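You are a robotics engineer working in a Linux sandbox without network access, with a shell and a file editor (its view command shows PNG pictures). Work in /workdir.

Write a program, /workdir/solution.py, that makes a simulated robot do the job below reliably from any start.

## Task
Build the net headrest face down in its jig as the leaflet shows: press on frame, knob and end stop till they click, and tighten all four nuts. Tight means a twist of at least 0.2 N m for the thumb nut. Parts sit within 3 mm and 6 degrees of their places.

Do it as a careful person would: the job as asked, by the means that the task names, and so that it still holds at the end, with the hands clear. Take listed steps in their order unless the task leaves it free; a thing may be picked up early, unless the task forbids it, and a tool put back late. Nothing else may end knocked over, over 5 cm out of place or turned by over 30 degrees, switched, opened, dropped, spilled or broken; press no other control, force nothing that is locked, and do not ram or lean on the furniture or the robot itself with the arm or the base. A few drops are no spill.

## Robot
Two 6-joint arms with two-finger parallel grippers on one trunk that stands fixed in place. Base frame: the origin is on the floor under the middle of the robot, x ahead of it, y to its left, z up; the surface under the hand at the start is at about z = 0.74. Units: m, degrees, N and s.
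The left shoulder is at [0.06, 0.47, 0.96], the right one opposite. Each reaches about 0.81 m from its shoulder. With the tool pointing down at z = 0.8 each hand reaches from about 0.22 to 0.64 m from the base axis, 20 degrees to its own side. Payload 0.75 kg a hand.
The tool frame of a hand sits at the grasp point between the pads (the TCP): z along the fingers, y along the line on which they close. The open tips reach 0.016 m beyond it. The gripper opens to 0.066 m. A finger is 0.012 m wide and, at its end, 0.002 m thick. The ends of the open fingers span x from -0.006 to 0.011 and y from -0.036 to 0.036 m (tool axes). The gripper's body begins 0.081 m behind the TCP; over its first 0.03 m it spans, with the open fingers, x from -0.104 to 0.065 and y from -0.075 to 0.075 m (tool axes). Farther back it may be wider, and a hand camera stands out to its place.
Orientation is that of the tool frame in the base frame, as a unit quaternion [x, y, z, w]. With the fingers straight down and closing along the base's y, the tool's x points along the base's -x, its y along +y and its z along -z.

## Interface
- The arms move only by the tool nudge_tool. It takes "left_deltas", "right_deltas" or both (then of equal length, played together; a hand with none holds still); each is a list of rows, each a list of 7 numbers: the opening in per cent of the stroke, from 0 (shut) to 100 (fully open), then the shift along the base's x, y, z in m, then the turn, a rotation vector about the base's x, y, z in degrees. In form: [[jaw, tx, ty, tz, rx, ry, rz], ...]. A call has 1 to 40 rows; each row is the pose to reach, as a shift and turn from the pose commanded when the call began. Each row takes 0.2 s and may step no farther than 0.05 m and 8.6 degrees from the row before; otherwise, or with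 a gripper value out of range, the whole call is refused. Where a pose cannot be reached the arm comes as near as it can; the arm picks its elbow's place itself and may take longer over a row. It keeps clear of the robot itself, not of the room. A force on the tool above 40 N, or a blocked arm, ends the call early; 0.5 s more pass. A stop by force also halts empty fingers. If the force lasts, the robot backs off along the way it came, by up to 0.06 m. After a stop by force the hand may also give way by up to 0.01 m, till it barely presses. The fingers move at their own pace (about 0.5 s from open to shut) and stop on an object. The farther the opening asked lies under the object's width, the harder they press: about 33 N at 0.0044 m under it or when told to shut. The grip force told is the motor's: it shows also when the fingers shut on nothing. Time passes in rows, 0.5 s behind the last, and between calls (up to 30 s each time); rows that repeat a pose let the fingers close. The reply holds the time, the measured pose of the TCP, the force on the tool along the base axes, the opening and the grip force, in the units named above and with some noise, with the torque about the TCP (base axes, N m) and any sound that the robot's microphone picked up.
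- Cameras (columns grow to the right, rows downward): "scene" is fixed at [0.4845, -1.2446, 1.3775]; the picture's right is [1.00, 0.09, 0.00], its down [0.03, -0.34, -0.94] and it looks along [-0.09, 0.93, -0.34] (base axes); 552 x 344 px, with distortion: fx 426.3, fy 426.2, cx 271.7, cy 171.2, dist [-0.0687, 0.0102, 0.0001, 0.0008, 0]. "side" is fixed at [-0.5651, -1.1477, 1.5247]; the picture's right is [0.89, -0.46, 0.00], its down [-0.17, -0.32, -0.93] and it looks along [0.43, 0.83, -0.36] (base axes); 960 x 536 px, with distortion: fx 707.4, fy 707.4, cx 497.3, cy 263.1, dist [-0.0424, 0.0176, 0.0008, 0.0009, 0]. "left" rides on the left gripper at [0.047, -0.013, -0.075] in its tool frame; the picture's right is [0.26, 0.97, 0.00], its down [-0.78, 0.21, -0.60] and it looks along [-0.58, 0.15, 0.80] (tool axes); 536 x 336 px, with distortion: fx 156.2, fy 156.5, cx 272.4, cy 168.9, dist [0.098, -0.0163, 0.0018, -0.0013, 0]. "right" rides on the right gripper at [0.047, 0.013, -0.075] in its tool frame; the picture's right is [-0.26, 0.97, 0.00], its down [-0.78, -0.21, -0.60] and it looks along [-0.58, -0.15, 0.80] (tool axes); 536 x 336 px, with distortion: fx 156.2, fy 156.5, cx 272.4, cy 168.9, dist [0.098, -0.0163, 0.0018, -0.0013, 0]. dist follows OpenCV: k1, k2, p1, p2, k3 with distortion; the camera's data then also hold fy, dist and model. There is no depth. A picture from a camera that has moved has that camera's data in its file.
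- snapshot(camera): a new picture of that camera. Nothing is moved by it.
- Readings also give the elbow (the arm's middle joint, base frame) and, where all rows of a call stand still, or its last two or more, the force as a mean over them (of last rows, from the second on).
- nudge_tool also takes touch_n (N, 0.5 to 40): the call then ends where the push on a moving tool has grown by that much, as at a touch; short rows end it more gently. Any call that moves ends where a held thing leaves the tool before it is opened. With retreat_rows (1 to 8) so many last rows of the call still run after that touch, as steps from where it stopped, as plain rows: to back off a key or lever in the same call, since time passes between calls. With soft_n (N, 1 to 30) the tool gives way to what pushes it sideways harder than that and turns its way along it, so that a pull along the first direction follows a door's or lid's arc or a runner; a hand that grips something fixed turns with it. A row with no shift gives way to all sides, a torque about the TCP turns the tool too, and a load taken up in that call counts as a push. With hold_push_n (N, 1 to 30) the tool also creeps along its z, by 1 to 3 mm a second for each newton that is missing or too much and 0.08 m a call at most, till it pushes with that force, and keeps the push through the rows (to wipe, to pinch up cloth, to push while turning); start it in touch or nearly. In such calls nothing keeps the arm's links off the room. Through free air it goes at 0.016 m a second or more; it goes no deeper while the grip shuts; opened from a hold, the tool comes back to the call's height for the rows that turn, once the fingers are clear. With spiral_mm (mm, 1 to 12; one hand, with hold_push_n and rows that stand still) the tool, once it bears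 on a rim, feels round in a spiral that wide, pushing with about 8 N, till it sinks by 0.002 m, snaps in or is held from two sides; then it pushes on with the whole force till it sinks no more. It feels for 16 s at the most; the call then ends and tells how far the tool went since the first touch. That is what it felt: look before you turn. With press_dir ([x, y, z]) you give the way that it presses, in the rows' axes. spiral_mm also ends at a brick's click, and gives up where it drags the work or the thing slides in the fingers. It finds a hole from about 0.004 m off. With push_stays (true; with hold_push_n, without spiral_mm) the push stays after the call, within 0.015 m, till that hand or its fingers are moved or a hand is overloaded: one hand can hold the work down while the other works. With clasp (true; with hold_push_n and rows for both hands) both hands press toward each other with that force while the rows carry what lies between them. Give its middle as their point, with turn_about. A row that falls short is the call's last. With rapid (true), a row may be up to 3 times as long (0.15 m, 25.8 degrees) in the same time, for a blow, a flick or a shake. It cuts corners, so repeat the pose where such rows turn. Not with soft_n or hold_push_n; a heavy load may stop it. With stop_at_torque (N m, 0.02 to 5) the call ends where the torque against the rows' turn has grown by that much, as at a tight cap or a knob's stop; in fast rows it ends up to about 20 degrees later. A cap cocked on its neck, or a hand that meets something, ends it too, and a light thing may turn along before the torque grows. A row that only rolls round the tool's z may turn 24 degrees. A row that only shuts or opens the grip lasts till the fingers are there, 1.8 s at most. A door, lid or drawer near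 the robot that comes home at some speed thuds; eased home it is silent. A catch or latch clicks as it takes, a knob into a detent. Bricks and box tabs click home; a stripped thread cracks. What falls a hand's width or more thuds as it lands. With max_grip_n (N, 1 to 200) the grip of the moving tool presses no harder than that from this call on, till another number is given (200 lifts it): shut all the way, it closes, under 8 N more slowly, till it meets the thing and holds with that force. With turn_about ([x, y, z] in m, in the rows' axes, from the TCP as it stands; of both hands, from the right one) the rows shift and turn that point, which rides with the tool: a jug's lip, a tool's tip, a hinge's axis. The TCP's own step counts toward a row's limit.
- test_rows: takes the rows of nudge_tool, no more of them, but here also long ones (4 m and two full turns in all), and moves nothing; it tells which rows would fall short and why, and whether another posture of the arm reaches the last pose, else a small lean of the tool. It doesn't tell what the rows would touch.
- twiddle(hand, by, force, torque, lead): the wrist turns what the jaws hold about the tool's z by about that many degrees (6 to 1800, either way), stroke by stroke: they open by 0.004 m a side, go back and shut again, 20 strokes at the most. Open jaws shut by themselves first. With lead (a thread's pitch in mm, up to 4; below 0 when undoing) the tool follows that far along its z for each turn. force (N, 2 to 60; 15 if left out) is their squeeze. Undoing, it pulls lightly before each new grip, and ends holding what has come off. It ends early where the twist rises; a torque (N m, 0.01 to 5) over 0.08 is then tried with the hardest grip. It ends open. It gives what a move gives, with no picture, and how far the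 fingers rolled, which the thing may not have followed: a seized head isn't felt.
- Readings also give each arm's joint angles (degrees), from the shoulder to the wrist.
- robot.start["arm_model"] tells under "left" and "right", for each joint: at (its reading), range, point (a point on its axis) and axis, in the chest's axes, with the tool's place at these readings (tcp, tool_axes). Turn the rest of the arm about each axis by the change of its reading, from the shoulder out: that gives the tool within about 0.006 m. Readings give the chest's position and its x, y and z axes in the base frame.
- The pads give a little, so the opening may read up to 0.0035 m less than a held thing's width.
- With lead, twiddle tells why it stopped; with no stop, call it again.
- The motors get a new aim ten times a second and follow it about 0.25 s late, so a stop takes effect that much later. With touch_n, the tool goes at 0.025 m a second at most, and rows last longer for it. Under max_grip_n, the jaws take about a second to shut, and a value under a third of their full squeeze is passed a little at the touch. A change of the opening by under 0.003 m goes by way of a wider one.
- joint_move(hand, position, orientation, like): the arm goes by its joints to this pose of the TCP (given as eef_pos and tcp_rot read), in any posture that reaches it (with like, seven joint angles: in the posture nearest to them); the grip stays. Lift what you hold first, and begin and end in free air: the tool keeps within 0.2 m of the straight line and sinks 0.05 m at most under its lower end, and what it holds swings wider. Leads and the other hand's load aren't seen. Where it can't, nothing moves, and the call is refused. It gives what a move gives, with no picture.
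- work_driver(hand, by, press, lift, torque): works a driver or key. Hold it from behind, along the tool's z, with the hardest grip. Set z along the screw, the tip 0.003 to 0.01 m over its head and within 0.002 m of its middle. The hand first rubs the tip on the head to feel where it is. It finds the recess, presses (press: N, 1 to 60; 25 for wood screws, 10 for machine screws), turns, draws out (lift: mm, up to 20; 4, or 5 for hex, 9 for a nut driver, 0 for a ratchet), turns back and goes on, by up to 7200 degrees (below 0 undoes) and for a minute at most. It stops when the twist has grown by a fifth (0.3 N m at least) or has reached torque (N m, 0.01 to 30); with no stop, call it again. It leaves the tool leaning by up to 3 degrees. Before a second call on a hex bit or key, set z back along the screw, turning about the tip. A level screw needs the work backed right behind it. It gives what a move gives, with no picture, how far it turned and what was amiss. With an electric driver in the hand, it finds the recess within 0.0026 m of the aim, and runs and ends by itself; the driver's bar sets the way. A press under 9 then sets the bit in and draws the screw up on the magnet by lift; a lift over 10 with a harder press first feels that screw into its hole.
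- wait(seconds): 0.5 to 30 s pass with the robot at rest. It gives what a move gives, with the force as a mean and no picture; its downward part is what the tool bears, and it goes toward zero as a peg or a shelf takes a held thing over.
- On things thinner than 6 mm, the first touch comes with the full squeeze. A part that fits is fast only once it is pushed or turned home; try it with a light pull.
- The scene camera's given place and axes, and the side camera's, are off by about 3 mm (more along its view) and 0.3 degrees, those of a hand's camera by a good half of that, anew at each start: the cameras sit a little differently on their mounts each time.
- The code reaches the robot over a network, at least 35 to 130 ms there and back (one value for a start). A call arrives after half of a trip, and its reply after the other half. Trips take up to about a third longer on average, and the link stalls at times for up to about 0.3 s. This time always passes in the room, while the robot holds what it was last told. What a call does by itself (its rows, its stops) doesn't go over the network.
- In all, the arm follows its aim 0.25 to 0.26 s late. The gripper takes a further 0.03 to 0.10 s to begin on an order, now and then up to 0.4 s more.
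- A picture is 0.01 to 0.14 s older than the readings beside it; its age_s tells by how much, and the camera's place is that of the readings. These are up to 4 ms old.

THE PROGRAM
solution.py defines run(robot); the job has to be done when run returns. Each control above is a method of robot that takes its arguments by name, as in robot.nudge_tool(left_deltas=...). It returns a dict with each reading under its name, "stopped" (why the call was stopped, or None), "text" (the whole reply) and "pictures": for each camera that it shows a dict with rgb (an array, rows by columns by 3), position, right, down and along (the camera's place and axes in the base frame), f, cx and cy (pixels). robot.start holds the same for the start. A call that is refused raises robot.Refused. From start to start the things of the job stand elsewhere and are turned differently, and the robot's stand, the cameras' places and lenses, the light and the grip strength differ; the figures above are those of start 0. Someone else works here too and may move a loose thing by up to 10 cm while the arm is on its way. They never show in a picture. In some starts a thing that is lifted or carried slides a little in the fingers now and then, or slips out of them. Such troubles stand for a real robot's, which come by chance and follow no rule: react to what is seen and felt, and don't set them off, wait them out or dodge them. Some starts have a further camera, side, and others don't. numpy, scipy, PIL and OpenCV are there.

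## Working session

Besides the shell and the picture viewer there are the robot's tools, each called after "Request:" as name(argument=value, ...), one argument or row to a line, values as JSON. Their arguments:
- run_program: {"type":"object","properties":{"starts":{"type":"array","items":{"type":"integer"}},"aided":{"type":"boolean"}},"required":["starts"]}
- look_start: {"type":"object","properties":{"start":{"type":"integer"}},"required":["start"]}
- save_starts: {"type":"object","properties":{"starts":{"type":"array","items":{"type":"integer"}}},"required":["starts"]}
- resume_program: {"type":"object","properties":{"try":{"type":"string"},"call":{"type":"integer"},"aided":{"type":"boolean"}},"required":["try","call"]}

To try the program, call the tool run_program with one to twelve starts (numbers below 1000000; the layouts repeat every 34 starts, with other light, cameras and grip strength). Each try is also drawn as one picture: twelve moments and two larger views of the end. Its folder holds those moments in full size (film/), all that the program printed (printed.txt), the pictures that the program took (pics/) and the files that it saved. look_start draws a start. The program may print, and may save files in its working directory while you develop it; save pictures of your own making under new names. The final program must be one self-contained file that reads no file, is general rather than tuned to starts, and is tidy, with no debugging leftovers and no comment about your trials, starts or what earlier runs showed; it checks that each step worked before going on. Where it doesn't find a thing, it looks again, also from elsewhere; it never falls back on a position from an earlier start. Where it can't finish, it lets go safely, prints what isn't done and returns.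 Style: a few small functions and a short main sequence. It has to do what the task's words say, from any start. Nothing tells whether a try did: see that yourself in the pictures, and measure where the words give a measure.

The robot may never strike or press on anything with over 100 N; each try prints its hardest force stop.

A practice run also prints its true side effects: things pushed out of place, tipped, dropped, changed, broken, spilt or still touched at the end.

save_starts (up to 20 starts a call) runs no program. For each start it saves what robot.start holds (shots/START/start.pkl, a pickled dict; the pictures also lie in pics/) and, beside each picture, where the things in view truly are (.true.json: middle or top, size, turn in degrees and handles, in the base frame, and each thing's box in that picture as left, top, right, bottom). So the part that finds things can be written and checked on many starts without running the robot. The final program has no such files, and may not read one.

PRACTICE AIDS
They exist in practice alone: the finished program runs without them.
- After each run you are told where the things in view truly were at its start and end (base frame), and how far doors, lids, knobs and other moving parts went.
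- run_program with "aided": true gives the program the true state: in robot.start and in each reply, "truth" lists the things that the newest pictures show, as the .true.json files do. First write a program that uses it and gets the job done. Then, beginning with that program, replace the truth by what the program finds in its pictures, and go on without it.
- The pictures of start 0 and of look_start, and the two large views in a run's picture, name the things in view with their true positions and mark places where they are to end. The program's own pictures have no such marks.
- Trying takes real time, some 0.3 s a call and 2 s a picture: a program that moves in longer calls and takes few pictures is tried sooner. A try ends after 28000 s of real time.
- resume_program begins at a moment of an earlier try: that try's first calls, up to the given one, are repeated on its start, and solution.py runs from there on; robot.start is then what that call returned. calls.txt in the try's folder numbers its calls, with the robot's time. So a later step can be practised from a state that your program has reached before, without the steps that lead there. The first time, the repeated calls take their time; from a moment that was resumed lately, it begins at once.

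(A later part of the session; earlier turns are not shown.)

Request:
run_program(
  starts=[41,64,66,67,71,73],
  aided=true,
)

```text
start 41: the program ran to its end; ended at 2485 s after 1089 calls; force stops 0; side effects: none; picture: runs/027_start41/film.png
truly, at the start (base frame, m): net panel middle [0.562, 0.213, 0.751], turned 0.0 degrees; neck cushion middle [0.634, -0.321, 0.751], turned 1.0 degrees; tilt pawl middle [0.495, -0.555, 0.747], turned -92.0 degrees; collar saddle middle [0.676, -0.227, 0.77], turned 37.0 degrees; lift pawl middle [0.411, -0.423, 0.746], turned 16.0 degrees; headrest post middle [0.583, -0.425, 0.752], turned -90.0 degrees; collar cover middle [0.49, -0.242, 0.746], turned 33.0 degrees; pivot liner middle [0.367, -0.252, 0.748], turned -52.0 degrees; pivot clamp middle [0.366, 0.082, 0.746], turned -3.0 degrees; pivot liner middle [0.371, -0.155, 0.748], turned 162.0 degrees; pivot clamp middle [0.421, 0.034, 0.746], turned -90.0 degrees; headrest frame middle [0.499, 0.398, 0.769], turned 157.0 degrees; coat knob middle [0.494, -0.105, 0.754], turned -118.0 degrees; end stop middle [0.42, -0.337, 0.747], turned 57.0 degrees; thumb nut middle [0.473, 0.086, 0.747], turned 49.0 degrees; thumb nut middle [0.367, 0.019, 0.747], turned -99.0 degrees
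truly, at the end (base frame, m): net panel middle [0.63, -0.03, 0.761], turned -90.0 degrees; neck cushion middle [0.601, -0.031, 0.763], turned 90.0 degrees; tilt pawl middle [0.609, -0.03, 0.79], turned -90.0 degrees; collar saddle middle [0.48, -0.03, 0.826], turned 90.0 degrees; lift pawl middle [0.479, -0.03, 0.81], turned -90.0 degrees; headrest post middle [0.497, -0.029, 0.813], turned -91.0 degrees; collar cover middle [0.479, -0.03, 0.839], turned -90.0 degrees; pivot liner middle [0.587, -0.07, 0.791], turned 90.0 degrees; pivot clamp middle [0.587, -0.082, 0.805], turned -89.0 degrees; pivot liner middle [0.588, 0.01, 0.791], turned -90.0 degrees; pivot clamp middle [0.588, 0.023, 0.805], turned 89.0 degrees; headrest frame middle [0.63, -0.03, 0.795], turned -90.0 degrees; coat knob middle [0.538, -0.03, 0.846], turned -160.0 degrees; end stop middle [0.41, -0.028, 0.84], turned 57.0 degrees; thumb nut middle [0.588, 0.034, 0.819], turned 145.0 degrees; thumb nut middle [0.479, -0.07, 0.852], turned 164.0 degrees
229 542s TROUBLE the fingers missed the tilt pawl
1088 2479s ALL DONE

start 64: the program ran to its end; ended at 2669 s after 1050 calls; force stops 0; side effects: none; picture: runs/027_start64/film.png
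truly, at the start (base frame, m): net panel middle [0.512, 0.263, 0.751], turned 0.0 degrees; neck cushion middle [0.58, -0.289, 0.751], turned -2.0 degrees; tilt pawl middle [0.532, -0.228, 0.747], turned -29.0 degrees; collar saddle middle [0.663, -0.185, 0.77], turned -116.0 degrees; lift pawl middle [0.378, -0.439, 0.746], turned 88.0 degrees; headrest post middle [0.533, -0.375, 0.752], turned -90.0 degrees; collar cover middle [0.434, -0.198, 0.746], turned -8.0 degrees; pivot liner middle [0.416, 0.175, 0.748], turned 102.0 degrees; pivot clamp middle [0.404, 0.119, 0.746], turned 179.0 degrees; pivot liner middle [0.345, -0.126, 0.748], turned -80.0 degrees; pivot clamp middle [0.327, 0.118, 0.746], turned 110.0 degrees; headrest frame middle [0.509, 0.43, 0.769], turned 4.0 degrees; coat knob middle [0.324, 0.421, 0.754], turned 84.0 degrees; end stop middle [0.407, -0.135, 0.747], turned -112.0 degrees; thumb nut middle [0.438, -0.084, 0.747], turned -149.0 degrees; thumb nut middle [0.579, -0.187, 0.747], turned -77.0 degrees
truly, at the end (base frame, m): net panel middle [0.58, 0.02, 0.761], turned -91.0 degrees; neck cushion middle [0.553, 0.02, 0.763], turned 89.0 degrees; tilt pawl middle [0.559, 0.021, 0.79], turned 89.0 degrees; collar saddle middle [0.43, 0.021, 0.826], turned -91.0 degrees; lift pawl middle [0.43, 0.02, 0.81], turned -90.0 degrees; headrest post middle [0.447, 0.021, 0.813], turned -91.0 degrees; collar cover middle [0.43, 0.02, 0.839], turned 90.0 degrees; pivot liner middle [0.538, 0.06, 0.791], turned -91.0 degrees; pivot clamp middle [0.538, 0.073, 0.805], turned 88.0 degrees; pivot liner middle [0.537, -0.02, 0.791], turned 90.0 degrees; pivot clamp middle [0.538, -0.031, 0.805], turned -89.0 degrees; headrest frame middle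 [0.58, 0.02, 0.795], turned -91.0 degrees; coat knob middle [0.488, 0.02, 0.846], turned -57.0 degrees; end stop middle [0.36, 0.022, 0.84], turned -113.0 degrees; thumb nut middle [0.43, -0.019, 0.852], turned -26.0 degrees; thumb nut middle [0.43, 0.061, 0.852], turned -28.0 degrees
311 703s TROUBLE the left arm was held up (stopped in row 7 (left hand): the held thing left the tool; the comman
448 1020s TROUBLE a thumb nut doesn't screw down
458 1046s TROUBLE the thumb nut doesn't sit right
solution.py:1843: UserWarning: Gimbal lock detected. Setting third angle to zero since it is not possible to uniquely determine all angles.
  move_aside(cell, plan)
1049 2662s ALL DONE

start 66: the program ran to its end; ended at 2342 s after 963 calls; force stops 0; side effects: none; picture: runs/027_start66/film.png
truly, at the start (base frame, m): net panel middle [0.545, 0.273, 0.751], turned -9.0 degrees; neck cushion middle [0.583, -0.254, 0.751], turned 0.0 degrees; tilt pawl middle [0.457, -0.102, 0.747], turned -15.0 degrees; collar saddle middle [0.544, -0.189, 0.77], turned 6.0 degrees; lift pawl middle [0.33, 0.013, 0.746], turned -68.0 degrees; headrest post middle [0.533, -0.375, 0.752], turned -90.0 degrees; collar cover middle [0.341, -0.371, 0.746], turned -180.0 degrees; pivot liner middle [0.447, -0.176, 0.748], turned -3.0 degrees; pivot clamp middle [0.451, 0.112, 0.747], turned -107.0 degrees; pivot liner middle [0.445, -0.238, 0.748], turned 73.0 degrees; pivot clamp middle [0.376, 0.124, 0.747], turned -91.0 degrees; headrest frame middle [0.511, 0.446, 0.769], turned -6.0 degrees; coat knob middle [0.33, 0.071, 0.754], turned -11.0 degrees; end stop middle [0.393, -0.267, 0.747], turned -49.0 degrees; thumb nut middle [0.322, 0.205, 0.747], turned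 -173.0 degrees; thumb nut middle [0.352, -0.11, 0.747], turned -170.0 degrees
truly, at the end (base frame, m): net panel middle [0.58, 0.02, 0.761], turned -90.0 degrees; neck cushion middle [0.551, 0.021, 0.763], turned -91.0 degrees; tilt pawl middle [0.558, 0.02, 0.79], turned -90.0 degrees; collar saddle middle [0.43, 0.02, 0.826], turned 90.0 degrees; lift pawl middle [0.429, 0.02, 0.81], turned -91.0 degrees; headrest post middle [0.447, 0.02, 0.813], turned -90.0 degrees; collar cover middle [0.43, 0.02, 0.839], turned 89.0 degrees; pivot liner middle [0.537, 0.06, 0.791], turned 90.0 degrees; pivot clamp middle [0.537, 0.072, 0.805], turned 89.0 degrees; pivot liner middle [0.538, -0.02, 0.791], turned 90.0 degrees; pivot clamp middle [0.538, -0.033, 0.805], turned -87.0 degrees; headrest frame middle [0.58, 0.02, 0.795], turned -90.0 degrees; coat knob middle [0.487, 0.02, 0.846], turned -52.0 degrees; end stop middle [0.359, 0.02, 0.84], turned -49.0 degrees; thumb nut middle [0.43, 0.06, 0.852], turned -151.0 degrees; thumb nut middle [0.538, -0.044, 0.819], turned -79.0 degrees
962 2335s ALL DONE

start 67: the program ran to its end; ended at 804 s after 332 calls; force stops 0; side effects: none; picture: runs/027_start67/film.png
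truly, at the start (base frame, m): net panel middle [0.449, 0.249, 0.751], turned -2.0 degrees; neck cushion middle [0.496, -0.271, 0.751], turned 4.0 degrees; tilt pawl middle [0.245, -0.184, 0.747], turned 35.0 degrees; collar saddle middle [0.515, -0.194, 0.771], turned -3.0 degrees; lift pawl middle [0.34, -0.286, 0.746], turned -95.0 degrees; headrest post middle [0.433, -0.375, 0.752], turned -90.0 degrees; collar cover middle [0.34, -0.205, 0.746], turned -9.0 degrees; pivot liner middle [0.243, -0.393, 0.748], turned 95.0 degrees; pivot clamp middle [0.289, -0.091, 0.746], turned -16.0 degrees; pivot liner middle [0.204, 0.215, 0.748], turned -44.0 degrees; pivot clamp middle [0.288, 0.144, 0.747], turned -74.0 degrees; headrest frame middle [0.37, 0.463, 0.769], turned -32.0 degrees; coat knob middle [0.28, 0.299, 0.754], turned -22.0 degrees; end stop middle [0.283, -0.365, 0.747], turned -178.0 degrees; thumb nut middle [0.212, -0.108, 0.747], turned -18.0 degrees; thumb nut middle [0.23, 0.134, 0.747], turned -24.0 degrees
truly, at the end (base frame, m): net panel middle [0.481, 0.021, 0.761], turned -90.0 degrees; neck cushion middle [0.454, 0.02, 0.763], turned 90.0 degrees; tilt pawl middle [0.459, 0.021, 0.79], turned -91.0 degrees; collar saddle middle [0.515, -0.194, 0.771], turned -3.0 degrees; lift pawl middle [0.34, -0.286, 0.746], turned -95.0 degrees; headrest post middle [0.433, -0.375, 0.752], turned -90.0 degrees; collar cover middle [0.34, -0.205, 0.746], turned -9.0 degrees; pivot liner middle [0.439, -0.019, 0.791], turned -90.0 degrees; pivot clamp middle [0.289, -0.091, 0.746], turned -16.0 degrees; pivot liner middle [0.204, 0.215, 0.748], turned -44.0 degrees; pivot clamp middle [0.524, 0.354, 0.747], turned 16.0 degrees; headrest frame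 middle [0.481, 0.021, 0.795], turned -90.0 degrees; coat knob middle [0.441, 0.477, 0.754], turned -113.0 degrees; end stop middle [0.283, -0.365, 0.747], turned -178.0 degrees; thumb nut middle [0.212, -0.108, 0.747], turned -18.0 degrees; thumb nut middle [0.453, 0.337, 0.747], turned 134.0 degrees
83 252s TROUBLE the left arm was held up (stopped in row 1 (left hand): the held thing left the tool; the comman
332 804s TROUBLE no hand gets a grip on the liner
332 804s TROUBLE no hand gets a grip on the liner
332 804s 'dev stop'

start 71: the program ran to its end; ended at 2689 s after 1174 calls; force stops 0; side effects: none; picture: runs/027_start71/film.png
truly, at the start (base frame, m): net panel middle [0.537, 0.209, 0.751], turned 2.0 degrees; neck cushion middle [0.62, -0.333, 0.751], turned -3.0 degrees; collar saddle middle [0.654, -0.246, 0.771], turned 11.0 degrees; lift pawl middle [0.472, -0.333, 0.746], turned -80.0 degrees; headrest post middle [0.583, -0.425, 0.752], turned -90.0 degrees; collar cover middle [0.518, -0.233, 0.746], turned -23.0 degrees; pivot liner middle [0.424, -0.244, 0.748], turned 95.0 degrees; pivot clamp middle [0.511, 0.064, 0.746], turned -24.0 degrees; pivot liner middle [0.371, -0.139, 0.748], turned -58.0 degrees; pivot clamp middle [0.397, 0.101, 0.747], turned -69.0 degrees; headrest frame middle [0.553, 0.414, 0.769], turned 32.0 degrees; coat knob middle [0.362, 0.304, 0.754], turned -57.0 degrees; end stop middle [0.387, -0.429, 0.747], turned 34.0 degrees; thumb nut middle [0.401, -0.023, 0.747], turned -171.0 degrees; thumb nut middle [0.376, 0.034, 0.747], turned -139.0 degrees; thumb nut middle [0.372, 0.21, 0.747], turned 138.0 degrees
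truly, at the end (base frame, m): net panel middle [0.629, -0.029, 0.761], turned -90.0 degrees; neck cushion middle [0.599, -0.029, 0.763], turned 90.0 degrees; collar saddle middle [0.479, -0.029, 0.826], turned 90.0 degrees; lift pawl middle [0.48, -0.029, 0.81], turned 90.0 degrees; headrest post middle [0.497, -0.03, 0.813], turned -90.0 degrees; collar cover middle [0.479, -0.03, 0.839], turned 89.0 degrees; pivot liner middle [0.587, -0.069, 0.791], turned -90.0 degrees; pivot clamp middle [0.587, 0.024, 0.805], turned 90.0 degrees; pivot liner middle [0.587, 0.011, 0.791], turned 90.0 degrees; pivot clamp middle [0.587, -0.081, 0.805], turned -91.0 degrees; headrest frame middle [0.629, -0.029, 0.795], turned -90.0 degrees; coat knob middle [0.537, -0.029, 0.846], turned -117.0 degrees; end stop middle [0.409, -0.03, 0.84], turned -27.0 degrees; thumb nut middle [0.587, -0.093, 0.819], turned -175.0 degrees; thumb nut middle [0.588, 0.035, 0.819], turned -67.0 degrees; thumb nut middle [0.479, 0.011, 0.852], turned -126.0 degrees
176 433s TROUBLE the frame isn't where it was
291 655s TROUBLE the fingers missed the liner
1173 2683s ALL DONE

start 73: the program ran to its end; ended at 2037 s after 820 calls; force stops 0; side effects: none; picture: runs/027_start73/film.png
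truly, at the start (base frame, m): net panel middle [0.534, 0.27, 0.751], turned -5.0 degrees; neck cushion middle [0.532, -0.27, 0.751], turned 169.0 degrees; tilt pawl middle [0.485, -0.178, 0.747], turned -122.0 degrees; collar saddle middle [0.637, -0.171, 0.771], turned -4.0 degrees; lift pawl middle [0.343, -0.109, 0.746], turned 92.0 degrees; headrest post middle [0.483, -0.375, 0.752], turned -90.0 degrees; collar cover middle [0.338, -0.192, 0.746], turned -5.0 degrees; pivot liner middle [0.344, -0.396, 0.748], turned -92.0 degrees; pivot clamp middle [0.339, 0.246, 0.746], turned 129.0 degrees; pivot liner middle [0.268, -0.084, 0.748], turned -56.0 degrees; pivot clamp middle [0.287, 0.033, 0.746], turned -140.0 degrees; headrest frame middle [0.501, 0.464, 0.769], turned 14.0 degrees; coat knob middle [0.339, 0.165, 0.754], turned 81.0 degrees; end stop middle [0.328, -0.456, 0.747], turned 123.0 degrees; thumb nut middle [0.271, 0.265, 0.747], turned 21.0 degrees; thumb nut middle [0.327, -0.35, 0.747], turned -68.0 degrees
truly, at the end (base frame, m): net panel middle [0.53, 0.019, 0.761], turned -90.0 degrees; neck cushion middle [0.503, 0.019, 0.763], turned -91.0 degrees; tilt pawl middle [0.509, 0.02, 0.79], turned -90.0 degrees; collar saddle middle [0.38, 0.019, 0.826], turned 90.0 degrees; lift pawl middle [0.379, 0.02, 0.81], turned 90.0 degrees; headrest post middle [0.398, 0.019, 0.813], turned -91.0 degrees; collar cover middle [0.38, 0.02, 0.839], turned 89.0 degrees; pivot liner middle [0.488, 0.059, 0.791], turned -90.0 degrees; pivot clamp middle [0.488, 0.073, 0.805], turned 89.0 degrees; pivot liner middle [0.488, -0.021, 0.791], turned -90.0 degrees; pivot clamp middle [0.488, -0.032, 0.805], turned -90.0 degrees; headrest frame middle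 [0.53, 0.019, 0.795], turned -90.0 degrees; coat knob middle [0.438, 0.019, 0.846], turned 80.0 degrees; end stop middle [0.31, 0.02, 0.84], turned 3.0 degrees; thumb nut middle [0.489, 0.084, 0.819], turned 64.0 degrees; thumb nut middle [0.38, -0.021, 0.852], turned -103.0 degrees
819 2031s ALL DONE
```

```bash
cd /workdir; ls dev dev/src; wc -l dev/src/*
```

```text
dev:
a.py
a.txt
armfit.py
b.txt
ba.py
boot.pkl
boot.py
cal.pkl
cal.py
cases.pkl
d16.py
dn.py
dv.py
e.py
e1.py
ed.py
f.sh
fc.py
fr.py
fr2.py
fr3.py
frames.pkl
ft.py
geo.py
hd.py
held.pkl
held_r.pkl
hs.py
ins.py
jig.pkl
jigba.py
lag.py
leaflet.png
leaflet_flat.png
lib.py
m.png
main1.py
main2.py
main3.py
main4.py
main5.py
main6.py
mk.sh
mo.py
mock.py
mockx.py
models.py
mosaic.py
old_kin.py
pba.py
po.py
post.pkl
q.py
q2.py
rec.py
rec.sh
rs.py
seen.pkl
sl.py
src
src_023
src_024
src_025
src_026
st.py
sv.py
sw.py
t.py
t2.py
t3.py
tail.py
tl.py
top.py
tq.py
truth.py
vz.py
x1.py
x2.py
x3.py
x4.py
x5.py
x6.py
x7.py
xlib.py

dev/src:
a_geometry.py
b_parts.py
c_vision.py
d_kinematics.py
e_arm.py
f_plan.py
g_cell.py
h_survey.py
i_build.py
j_main.py
   232 dev/src/a_geometry.py
   213 dev/src/b_parts.py
   155 dev/src/c_vision.py
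   123 dev/src/d_kinematics.py
   139 dev/src/e_arm.py
   326 dev/src/f_plan.py
   100 dev/src/g_cell.py
   414 dev/src/h_survey.py
   233 dev/src/i_build.py
    28 dev/src/j_main.py
  1963 total
```

```bash
cd /workdir/dev; cat mk.sh main6.py tail.py st.py f.sh t.py; cat src/a_geometry.py
```

```text
#!/bin/bash
# mk.sh main.py "RESUME=None;LAST=3"
cd /workdir/dev; (cat src/*.py truth.py; echo "RESUME=None;LAST=99;$2"; [ -n "$1" ] && cat $1; cat tail.py) > ../solution.py; python -m py_compile ../solution.py
def true_part(cell,views,lost):
    k=lost.kind;T=[t for t in DEV['truth_seen'] if NAMES.get(t['name']) is k]
    cen=lambda t:np.array(t['centre'])*1e3-[*cell.true_jig,740]
    T=[t for t in T if all(np.linalg.norm(cen(t)-p.middle())>14 for p in cell.parts if p.kind is k)]
    if not T: return None,None
    t=T[-1];H=[]
    for b in range(0,360,15) if 4<t['tilt']<176 else (0,):
        R=turn('x',t['tilt'])@turn('z',b)
        for a in ([t['yaw']+90+180*(k is CLAMP)-yaw_of(R)] if abs(R[2,1])<.97 else range(0,360,20)):
            H.append(shift(*cen(t))@turn('z',a)@R@shift(*-k.middle))
    F=[cell.locate(views,Part(k,h),[2.5,2.5,.7,2,2,3]) for h in H];pose,sh=max(F,key=lambda f:f[1])
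    note('true part',k.name,cen(t),t['tilt'],sh,tilt_of(pose));return Part(k,pose),t
def scrutinise_aided(cell,lost,far=True):
    k=lost.kind;DEV['truth_seen']=[];p=lost;A=[]
    if far:
        A=look_round(cell, lost.middle() * [1, 1, 0.3], 240);p,t=true_part(cell,A,lost)
        if not p: return
    V=look_round(cell,p.middle(),115+k.size.max()/3);p,t=true_part(cell,V,lost)
    if not p: return
    dump(kind='case',name=k.name,far=[(v.call,v.pose) for v in A],near=[(v.call,v.pose) for v in V],lost=lost.pose,pose=p.pose,t=t,parts=[(q.kind.name,q.pose,bool(q.seat)) for q in cell.parts],leaflet=cell.leaflet,values=cell.calibration.values)
    if t['tilt']<2 and t['foot_top_z'][0]<.742: p.pose=levelled(k,k.rest,p.pose)
    cell.parts.append(p)
_insert=insert;RNG=np.random.default_rng()
def insert(cell,arm,seat,place):
    if DEV['mode']=='drop' and seat not in DEV.setdefault('dropped',[]) and RNG.random()<.75:
        DEV['dropped'].append(seat)
        path=plan_path(cell,arm,cell.calibration.joints(arm.hand,shift(z=seat.entry+30)@cell.fitted(seat.base).pose@place@arm.grip).clip(LOWEST,HIGHEST))
        n=max(1,int((len(path)-1)*RNG.uniform(.35,1)));arm.follow(path[:n]);arm.jaws=arm.opening+12;arm.follow(path[n:n+1]);arm.set_jaws(0)
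        raise Trouble('practice drop of '+seat.kind.name)
    DEV.setdefault('dropped',[]).append(seat)
    return _insert(cell,arm,seat,place)
def flips(cell):
    find_missing(cell)
    for k in (END_STOP,TILT_PAWL,CLAMP,LINER,COVER,KNOB,LIFT_PAWL):
      try:
        part=cell.loose(k)[0]
        for rests in (sorted(k.rests[1],key=lambda s:abs(s[2,:3]@k.size))[:2],k.rests[2]):
            O=[]
            for rest in rests:
                spots,costs=free_spots(cell,part,rest)
                for hand in SHOULDERS:
                    remote=2*costs+((np.linalg.norm((cell.calibration.jig()@spots-SHOULDERS[hand])[:,:2,3],axis=1)-390)/70)**2
                    O+=[Plan(cell,hand,part,part.pose,spots[i]) for i in np.argsort(remote)[:6]]
            pl=cheapest(O);note('FLIP',k.name,pl.cost)
            if np.isinf(pl.cost): break
            move_aside(cell,pl);cell.parts=[p for p in cell.parts if p is not part];scrutinise_aided(cell,part,False);find_missing(cell);part=cell.parts[-1]
        for n in range(4):
            if part.fallen():
                pl=plan_righting(cell,part);note('RIGHT',k.name,tilt_of(part.pose),pl and pl.cost)
                if not pl: break
                move_aside(cell,pl)
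                if part in cell.parts: cell.parts.remove(part)
                scrutinise_aided(cell,part,False);find_missing(cell);part=cell.parts[-1]
      except Trouble as e:
        note('TROUBLE',e,show=True);recover(cell);find_missing(cell)
STEPS=[(fit_part,s) for s in SEATS]
if not TIGHT: tighten=lambda *a:0
import builtins
def print(*a):
    s=' '.join(map(str,a))
    if s.startswith(('Trying','Not fitted')):
        note('TROUBLE',s[:110].replace('Trying again: ',''),show='practice' not in s);cell=DEV['cell']
        if sys.exc_info()[0] is not Trouble: note(traceback.format_exc()[-600:],show=True)
        if 'seat' in DEV: tell_truth(cell,DEV['seat'].kind);checkpoint(cell,DEV['step'])
        DEV['bad']=DEV.get('bad',0)+('to be seen' in s)+('no hand' in s)/2
        if DEV['bad']>=1: raise KeyError('dev stop')
    else: builtins.print(s)
_persist=persist;_scrutinise=scrutinise;_look_round=look_round
def look_round(cell,*a):
    V=_look_round(cell,*a);DEV['rounds']=DEV.get('rounds',[])[-1:]+[V];return V
def scrutinise(cell,lost):
    if DEV['mode']!='plain' and AIDED: return scrutinise_aided(cell,lost)
    before=list(cell.parts);DEV['rounds']=[];_scrutinise(cell,lost);new=cell.parts[len(before):];A,V=DEV['rounds'][0],DEV['rounds'][-1]
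    dump(kind='case',name=lost.kind.name,far=[(v.call,v.pose) for v in A],near=[(v.call,v.pose) for v in V],lost=lost.pose,pose=(new or [lost])[0].pose,t=dict(tilt=-1-(not new)),parts=[(q.kind.name,q.pose,bool(q.seat)) for q in before],leaflet=cell.leaflet,values=cell.calibration.values);tell_truth(cell,lost.kind)
def persist(cell,job,*what):
    DEV['cell']=cell
    if job is find_jig:
        st=int(os.getcwd().split('start')[-1].split('mock')[-1].split('_')[0]);DEV['mode']=MODES.get(st,'plain');T=DEV['robot'].start.get('truth')
        if T: cell.true_jig=np.array([t for t in T if t['name']=='headrest post'][0]['centre'][:2])*1e3+[47,395];dump(kind='survey',truth=T)
    if (job,*what) in STEPS:
        if DEV['mode']=='flip': flips(cell);raise KeyError('flips done')
        DEV['seat'],DEV['step']=what[0],STEPS.index((job,*what));checkpoint(cell,DEV['step'])
    _persist(cell,job,*what)
    if (job,*what) in STEPS: tell_truth(cell,what[0].kind)
    if (job,*what)==STEPS[-1]: note('ALL DONE',show=True)

# ---- dev only
import pickle, time, os, sys, traceback, glob
np.set_printoptions(precision=1,suppress=True,linewidth=200)
DEV=dict(calls=0,truth=[],clock=0,cell=None,seen=[])
_LOG=open('log.pkl','wb');_TXT=open('notes.txt','w')
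def dump(**k): pickle.dump(dict(call=DEV['calls'],**k),_LOG);_LOG.flush()
def fmt(a): return f'{a:.2f}' if isinstance(a,(float,np.floating)) else '['+' '.join(f'{x:.1f}' for x in a)+']' if isinstance(a,np.ndarray) and a.ndim==1 else str(a)
def note(*a,show=False):
    s=f"{DEV['calls']} {DEV['clock']:.0f}s "+' '.join(map(fmt,a));_TXT.write(s+'\n');_TXT.flush()
    if show: print(s)
class Proxy:
    def __init__(s,r): s._r=r;s.start=r.start;s.Refused=r.Refused
    def __getattr__(s,n):
        if n.startswith('_'): raise AttributeError(n)
        def f(**k):
            try: r=getattr(s._r,n)(**k)
            except s.Refused as e: note('REFUSED',n,str(e)[:300]);raise
            DEV['calls']+=1;DEV['clock']=r.get('clock',DEV['clock'])
            if n=='snapshot' and r.get('truth'): DEV['truth']=r['truth'];DEV['truth_seen']=DEV.get('truth_seen',[])[-200:]+r['truth'];DEV['seen']+=[t for t in r['truth'] if t['name']=='thumb nut' and DEV['calls']<250 and all(np.abs(np.subtract(t['centre'],o['centre'])).max()>.01 for o in DEV['seen']+s.start['truth'])]
            d={a:b for a,b in r.items() if a!='pictures'}
            dump(kind=n,args=k,r=d)
            extra=[l for l in r['text'].split('\n') if l and not l.startswith(('left','right','chest','clock','stops so far'))]
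            if n!='snapshot' and (r['stopped'] or extra): note('REPLY',n,r['stopped'],'|',' '.join(extra)[:400])
            return r
        return f
_fit=fit
def _name(shape): return next(k.name for k in (JIG,*KINDS) if k.shape is shape)
def fit(views,body,pivot,doubt,others=(),reach=8):
    out=_fit(views,body,pivot,doubt,others,reach);by=[f.name for f in traceback.extract_stack()[-6:-1] if f.name[0]!='<']
    for view in views if 'examine' not in by and 'settle' not in by else (): dump(kind='fit',pic=getattr(view,'call',None),pose=view.pose,bodies=[(_name(body[0]),body[1])],others=[(_name(s),p) for s,p in others],pivot=pivot,doubt=doubt,reach=reach,move=out[0],share=out[1],by=by)
    return out
_view=Arm.view
def view_(s):
    v=_view(s);v.call=DEV['calls']
    dump(kind='view',hand=s.hand,joints=s.joints,opening=s.opening,tool=s.tool(),pose=v.pose,focal=v.focal,centre=v.centre,lens=v.lens,jig=s.calibration.jig(),png=cv2.imencode('.png',v.rgb.astype('u1'),[16,1])[1],free=cv2.imencode('.png',v.free)[1])
    return v
Arm.view=view_
_follow=Arm.follow
def follow_(s,path,learn=False,*a,**k):
    free=learn
    q0,trim=s.joints,s.trim.copy();r=_follow(s,path,free,*a,**k)
    dump(kind='follow',hand=s.hand,q0=q0,path=np.array(path),q=s.joints,aim=s.aim,trim=trim,free=free,held=s.held and s.held.kind.name,err=offset(s.calibration.tool(s.hand,path[-1]),s.tool()),tool=s.tool(),opening=s.opening)
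    return r
Arm.follow=follow_
class _P(pickle.Pickler):
    def persistent_id(s,o):
        if isinstance(o,Proxy): return 'robot'
        if isinstance(o,Seat): return 'S%d'%SEATS.index(o)
        if isinstance(o,Kind): return 'K'+o.name
        if isinstance(o,type) and globals().get(o.__name__) is o and o.__module__==Arm.__module__: return 'C'+o.__name__
class _U(pickle.Unpickler):
    def persistent_load(s,i):
        return DEV['robot'] if i=='robot' else SEATS[int(i[1:])] if i[0]=='S' else globals()[i[1:]] if i[0]=='C' else next(k for k in (JIG,*KINDS) if k.name==i[1:])
def checkpoint(cell,step):
    with open(f"state_{DEV['calls']}.pkl",'wb') as f: _P(f).dump((cell,step,DEV['calls']))
    note('== step',step,STEPS[step][1].kind.name if step<len(STEPS) else '','cpu %.0f'%time.process_time())
def restore(run,call):
    cell,step,DEV['calls']=_U(open(f'/workdir/runs/{run}/state_{call}.pkl','rb')).load()
    for a in cell.arms.values(): a.read(DEV['robot'].wait(seconds=0.5));a.take_aim()
    return cell,step
def tell_truth(cell,kind):
    for t in DEV['truth']:
        if NAMES.get(t['name']) is kind: note('truth',np.array(t['centre'])*1e3-[*cell.true_jig,740],t['yaw']+90,t['tilt'],np.array(t['foot_top_z'])*1e3-740)
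_run=run
def run(robot):
    DEV['robot']=Proxy(robot)
    try: _run(DEV['robot'])
    except KeyError as e: note(traceback.format_exc()[-500:] if 'dev' not in str(e) and 'flips' not in str(e) else e,show=True)
    except Exception: note(traceback.format_exc()[-700:],show=True)
    note('end cpu %.0f'%time.process_time())
from dv import *
class _U(pickle.Unpickler):
    def persistent_load(s,i):
        return None if i=='robot' else SEATS[int(i[1:])] if i[0]=='S' else globals()[i[1:]] if i[0]=='C' else next(k for k in (JIG,*KINDS) if k.name==i[1:])
def state(run,st,call=1e9):
    F={int(f.split('_')[-1][:-4]):f for f in glob.glob(f'/workdir/runs/{run:03d}_start{st}/state_*.pkl')}
    return _U(open(F[max(c for c in F if c<=call)],'rb')).load()[0]
#!/bin/bash
# f.sh run start from to [grep -v pattern]
awk -v a=$3 -v b=$4 '$1+0>=a && $1+0<=b' /workdir/runs/$(printf %03d $1)_start$2/notes.txt | grep -vE " ends |${5:-xxxx}" | cut -c1-${W:-130}
from lib import *
if __name__=='__main__': print('   ',' '.join(f'{s.kind.name.split()[-1][:7]:7}' for s in SEATS))
ALL=(6,11,16,24,26,33,12,4,5,19,9,18,0,1,15,25,28,8,10,13,14,17,20,21,22,23,29,30,32,27,2,3,7,31)
def fake(s):
    T=truths(s);c=Cell.__new__(Cell);c.jig=Part(JIG,np.eye(4));c.leaflet=shift(175 if s%34 in(24,26,6,11,16,33) else 160);c.calibration=Calibration();c.calibration.values[:2]=np.array([t for t in T if t['name']=='headrest post'][0]['centre'][:2])*1e3+[47,396]
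    c.parts=[Part(NAMES[t['name']],inv(c.calibration.jig())@true_pose(t)) for t in T if t['name'] in NAMES];return c
if __name__=='__main__':
  for s in eval(sys.argv[1]):
    c=fake(s);o=[];t0=time.time()
    for seat in SEATS:
        tag=''
        if not [p for p in c.loose() if p.kind is seat.kind]: o.append('?');continue
        try:
            for k in range(10):
                pl,last=plan_next(c,seat,9-k);pl.part.pose=pl.goal
                if last: break
                tag+='*' if pl.part.kind is seat.kind else 'C'
            p=pl.part;o.append(f"{pl.hand[0]}{np.degrees(np.arcsin(-pl.grip[2,0])):+03.0f}{tag or '/'}{pl.cost:<2.0f}")
        except Trouble:
            p=[p for p in c.loose() if p.kind is seat.kind][0]
            Q=[Plan(c,h,p,p.pose,seat.place(),seat.sunk) for h in SHOULDERS];o.append(tag+'XX'+''.join('-'if np.isinf(x.min()) else n for q in Q for n,x in (('t',q.take_costs),('p',q.put_costs)))+'X')
        p.pose=seat.place();p.seat=seat
    print(f'{s:3}',*o,'%.0f'%(time.time()-t0),flush=True)
"""Builds the net headrest in its jig with two arms and their hand cameras.

Lengths are in millimetres and angles in degrees; poses are 4 x 4 matrices in the jig's frame: origin on the table
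under the middle of the net panel's place, x away from the robot, z up.
"""
import collections
import contextlib
import functools
import itertools

import cv2
import numpy as np
from scipy.spatial import ConvexHull
from scipy.spatial.transform import Rotation

cv2.setNumThreads(1)

TABLE = 740.0


# ---------------------------------------------------------------- poses

def shift(x=0.0, y=0.0, z=0.0):
    pose = np.zeros(np.broadcast(x, y, z).shape + (4, 4)) + np.eye(4)
    pose[..., 0, 3], pose[..., 1, 3], pose[..., 2, 3] = x, y, z
    return pose


def turn(axis, degrees):
    i, j = {"x": (1, 2), "y": (2, 0), "z": (0, 1)}[axis]
    pose = np.zeros(np.shape(degrees) + (4, 4)) + np.eye(4)
    pose[..., i, i] = pose[..., j, j] = np.cos(np.radians(degrees))
    pose[..., j, i] = np.sin(np.radians(degrees))
    pose[..., i, j] = -pose[..., j, i]
    return pose


def from_twist(twist):
    pose = shift(*twist[:3])
    pose[:3, :3] = cv2.Rodrigues(np.radians(np.asarray(twist[3:], float)))[0]
    return pose


def to_twist(pose):
    return np.r_[pose[:3, 3], Rotation.from_matrix(pose[:3, :3]).as_rotvec(degrees=True)]


def inv(pose):
    return np.linalg.inv(pose)


def apply(pose, points):
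    origin = pose[:3, 3] if pose.ndim == 2 else pose[..., None, :3, 3]
    return np.asarray(points, float) @ np.swapaxes(pose[..., :3, :3], -1, -2) + origin


def unit(vectors):
    return vectors / (np.linalg.norm(vectors, axis=-1, keepdims=True) + 1e-9)


def yaw_of(pose):
    return np.degrees(np.arctan2(-pose[0, 1], pose[1, 1]))


def tilt_of(pose):
    return np.degrees(np.arccos(np.clip(pose[..., 2, 2], -1, 1)))


def level_grid(x, y, z=0.0):
    return np.stack(np.broadcast_arrays(x[:, None], y, z), -1).astype(float)


# ---------------------------------------------------------------- shapes

def outline(x, y, dx, dy, radius):
    """Corners of a rounded rectangle, anticlockwise."""
    steps = int(np.ceil(2 * np.sqrt(radius))) + 1
    corners = []
    for k, (sx, sy) in enumerate(((1, 1), (-1, 1), (-1, -1), (1, -1))):
        angles = np.radians(90 * k + np.linspace(0, 90, steps))
        corners.append(np.c_[x + sx * (dx / 2 - radius) + radius * np.cos(angles),
                             y + sy * (dy / 2 - radius) + radius * np.sin(angles)])
    corners = np.vstack(corners)
    return corners[np.linalg.norm(corners - np.roll(corners, 1, 0), axis=1) > 0.1]


def outline_distance(points, x, y, dx, dy, radius):
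    u = np.abs(points[..., 0] - x) - (dx / 2 - radius)
    v = np.abs(points[..., 1] - y) - (dy / 2 - radius)
    return np.hypot(np.maximum(u, 0), np.maximum(v, 0)) + np.minimum(np.maximum(u, v), 0) - radius


def edge_samples(start, end, first, second, paint):
    """Rows of point, direction, the two faces' normals, length and paint along edges."""
    length = np.linalg.norm(end - start, axis=1)
    count = np.ceil(length / 1.713).astype(int)
    share = np.concatenate([(np.arange(n) + 0.5) / n for n in count])[:, None]
    k = np.repeat(np.arange(len(count)), count)
    return np.c_[start[k] + (end - start)[k] * share, unit(end - start)[k], first[k], second[k],
                 length[k] / count[k], np.full(len(k), paint)]


def swept_edges(corners, profile, paint):
    sides = unit(np.roll(corners, -1, 0) - corners) @ [[0, -1], [1, 0]]
    mitre = sides + np.roll(sides, 1, 0)
    mitre /= (mitre * sides).sum(1, keepdims=True)
    rings = [np.c_[corners - inset * mitre, np.full(len(corners), z)] for z, inset in profile]
    up = np.tile([0.0, 0.0, 1.0], (len(corners), 1))
    walls = [unit(np.c_[sides * (z1 - z0), up[:, 2] * (i1 - i0)])
             for (z0, i0), (z1, i1) in zip(profile, profile[1:])]
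    faces = [np.c_[0.03 * sides, -up[:, 2]]] + walls + [up]
    edges = [(ring, np.roll(ring, -1, 0), faces[k], faces[k + 1]) for k, ring in enumerate(rings)]
    edges += [(rings[k], rings[k + 1], np.roll(wall, 1, 0), wall) for k, wall in enumerate(walls)]
    return edge_samples(*(np.vstack(column) for column in zip(*edges)), paint)


class Solid:
    """A rounded rectangle (x, y, dx, dy, radius), less its holes, swept through (z, inset) levels."""

    def __init__(self, paint, rect, levels, holes=(), frame=None):
        self.paint, self.rect, self.holes = paint, rect, holes
        self.profile = np.array([level if np.ndim(level) else (level, 0) for level in levels], float)
        self.frame = np.eye(4) if frame is None else frame
        self.back = inv(self.frame)
        x, y, dx, dy, _ = rect
        self.low = np.array([x - dx / 2, y - dy / 2, self.profile[0, 0]])
        self.high = np.array([x + dx / 2, y + dy / 2, self.profile[-1, 0]])

    def edges(self):
        bore = [(self.low[2], 0), (self.high[2], 0)]
        rows = [swept_edges(outline(*self.rect), self.profile, self.paint)]
        rows += [swept_edges(outline(*hole)[::-1], bore, self.paint) for hole in self.holes]
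        rows = np.vstack(rows)
        return moved_edges(self.frame, rows[self.own_distance(rows[:, :3]) < 0.3])

    def own_distance(self, points):
        z = points[..., 2]
        side = outline_distance(points, *self.rect) + np.interp(z, *self.profile.T)
        for hole in self.holes:
            side = np.maximum(side, -outline_distance(points, *hole))
        return np.maximum(side, np.maximum(self.low[2] - z, z - self.high[2]))

    def distance(self, points):
        return self.own_distance(apply(self.back, points))

    def hides(self, points, eye):
        points = apply(self.back, points)
        rays = apply(self.back, eye) - points + 1e-9
        a, b = (self.low - points) / rays, (self.high - points) / rays
        enter, leave = np.minimum(a, b).max(1).clip(0), np.maximum(a, b).min(1).clip(None, 1)
        hidden = enter < leave
        if hidden.any():
            along = enter[hidden, None] + (leave - enter)[hidden, None] * np.linspace(0.05, 0.95, 9)
            inside = self.own_distance(points[hidden, None] + rays[hidden, None] * along[..., None])
            hidden[hidden] = inside.min(1) < -0.2
        return hidden


class Hull(Solid):
    """The convex hull of some corners."""

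    def __init__(self, paint, corners):
        self.paint, self.corners, self.back = paint, np.array(corners, float), np.eye(4)
        self.hull = ConvexHull(self.corners)
        self.low, self.high = self.corners.min(0), self.corners.max(0)

    def edges(self):
        normals = self.hull.equations[:, :3]
        pairs = [(*np.delete(self.hull.simplices[a], k), a, b)
                 for (a, k), b in np.ndenumerate(self.hull.neighbors)
                 if a < b and normals[a] @ normals[b] < 0.995]
        start, end, a, b = np.array(pairs).T
        return edge_samples(self.corners[start], self.corners[end], normals[a], normals[b], self.paint)

    def own_distance(self, points):
        return (points @ self.hull.equations[:, :3].T + self.hull.equations[:, 3]).max(-1)


def moved_edges(pose, rows):
    rows = rows.copy()
    rows[:, :12] = (rows[:, :12].reshape(-1, 3) @ pose[:3, :3].T).reshape(-1, 12)
    rows[:, :3] += pose[:3, 3]
    return rows


class Shape:
    """A union of solids, with the edges that can show in a picture."""

    def __init__(self, *solids):
        self.solids = solids
        self.pieces = [self.open_edges(solid) for solid in solids]
        self.edges = np.vstack(self.pieces)
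        self.low, self.high = self.edges[:, :3].min(0), self.edges[:, :3].max(0)

    def open_edges(self, solid):
        rows = solid.edges()
        for other in self.solids:
            if other is not solid:
                point, a, b = rows[:, :3], rows[:, 6:9], rows[:, 9:12]
                beside, across, beyond = (other.distance(point + i * a + j * b) < 0
                                          for i, j in ((0.4, -0.3), (-0.3, 0.4), (0.3, 0.3)))
                buried = (other.distance(point) < -0.3) | (beside & across) | ((beside | across) & ~beyond)
                rows = rows[~buried]
        return rows

    def distance(self, points):
        return np.min([solid.distance(points) for solid in self.solids], axis=0)

    def skin(self):
        """Points spread evenly over the surface, and their normals."""
        points = np.random.default_rng(0).uniform(self.low - 1, self.high + 1, (30000, 3))
        points = points[np.abs(self.distance(points) - 0.4) < 0.3]
        normals = unit(np.transpose([self.distance(points + 0.01 * axis) - self.distance(points) for axis in np.eye(3)]))
        return points - normals * self.distance(points)[:, None], normals

    def rims(self):
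        """A few samples of the sharper edges."""
        edges = self.edges[self.edges[:, 13] != UNSEEN]
        weights = edges[:, 12] * np.arccos((edges[:, 6:9] * edges[:, 9:12]).sum(1).clip(0, 1))
        return edges[np.searchsorted(np.cumsum(weights), np.linspace(0.005, 0.995, 100) * weights.sum())]

    def hides(self, points, eye):
        rays = eye - points + 1e-9
        a, b = (self.low - points) / rays, (self.high - points) / rays
        near = np.minimum(a, b).max(1).clip(0) < np.maximum(a, b).min(1)
        if near.any():
            near[near] = np.any([solid.hides(points[near], eye) for solid in self.solids], axis=0)
        return near
```

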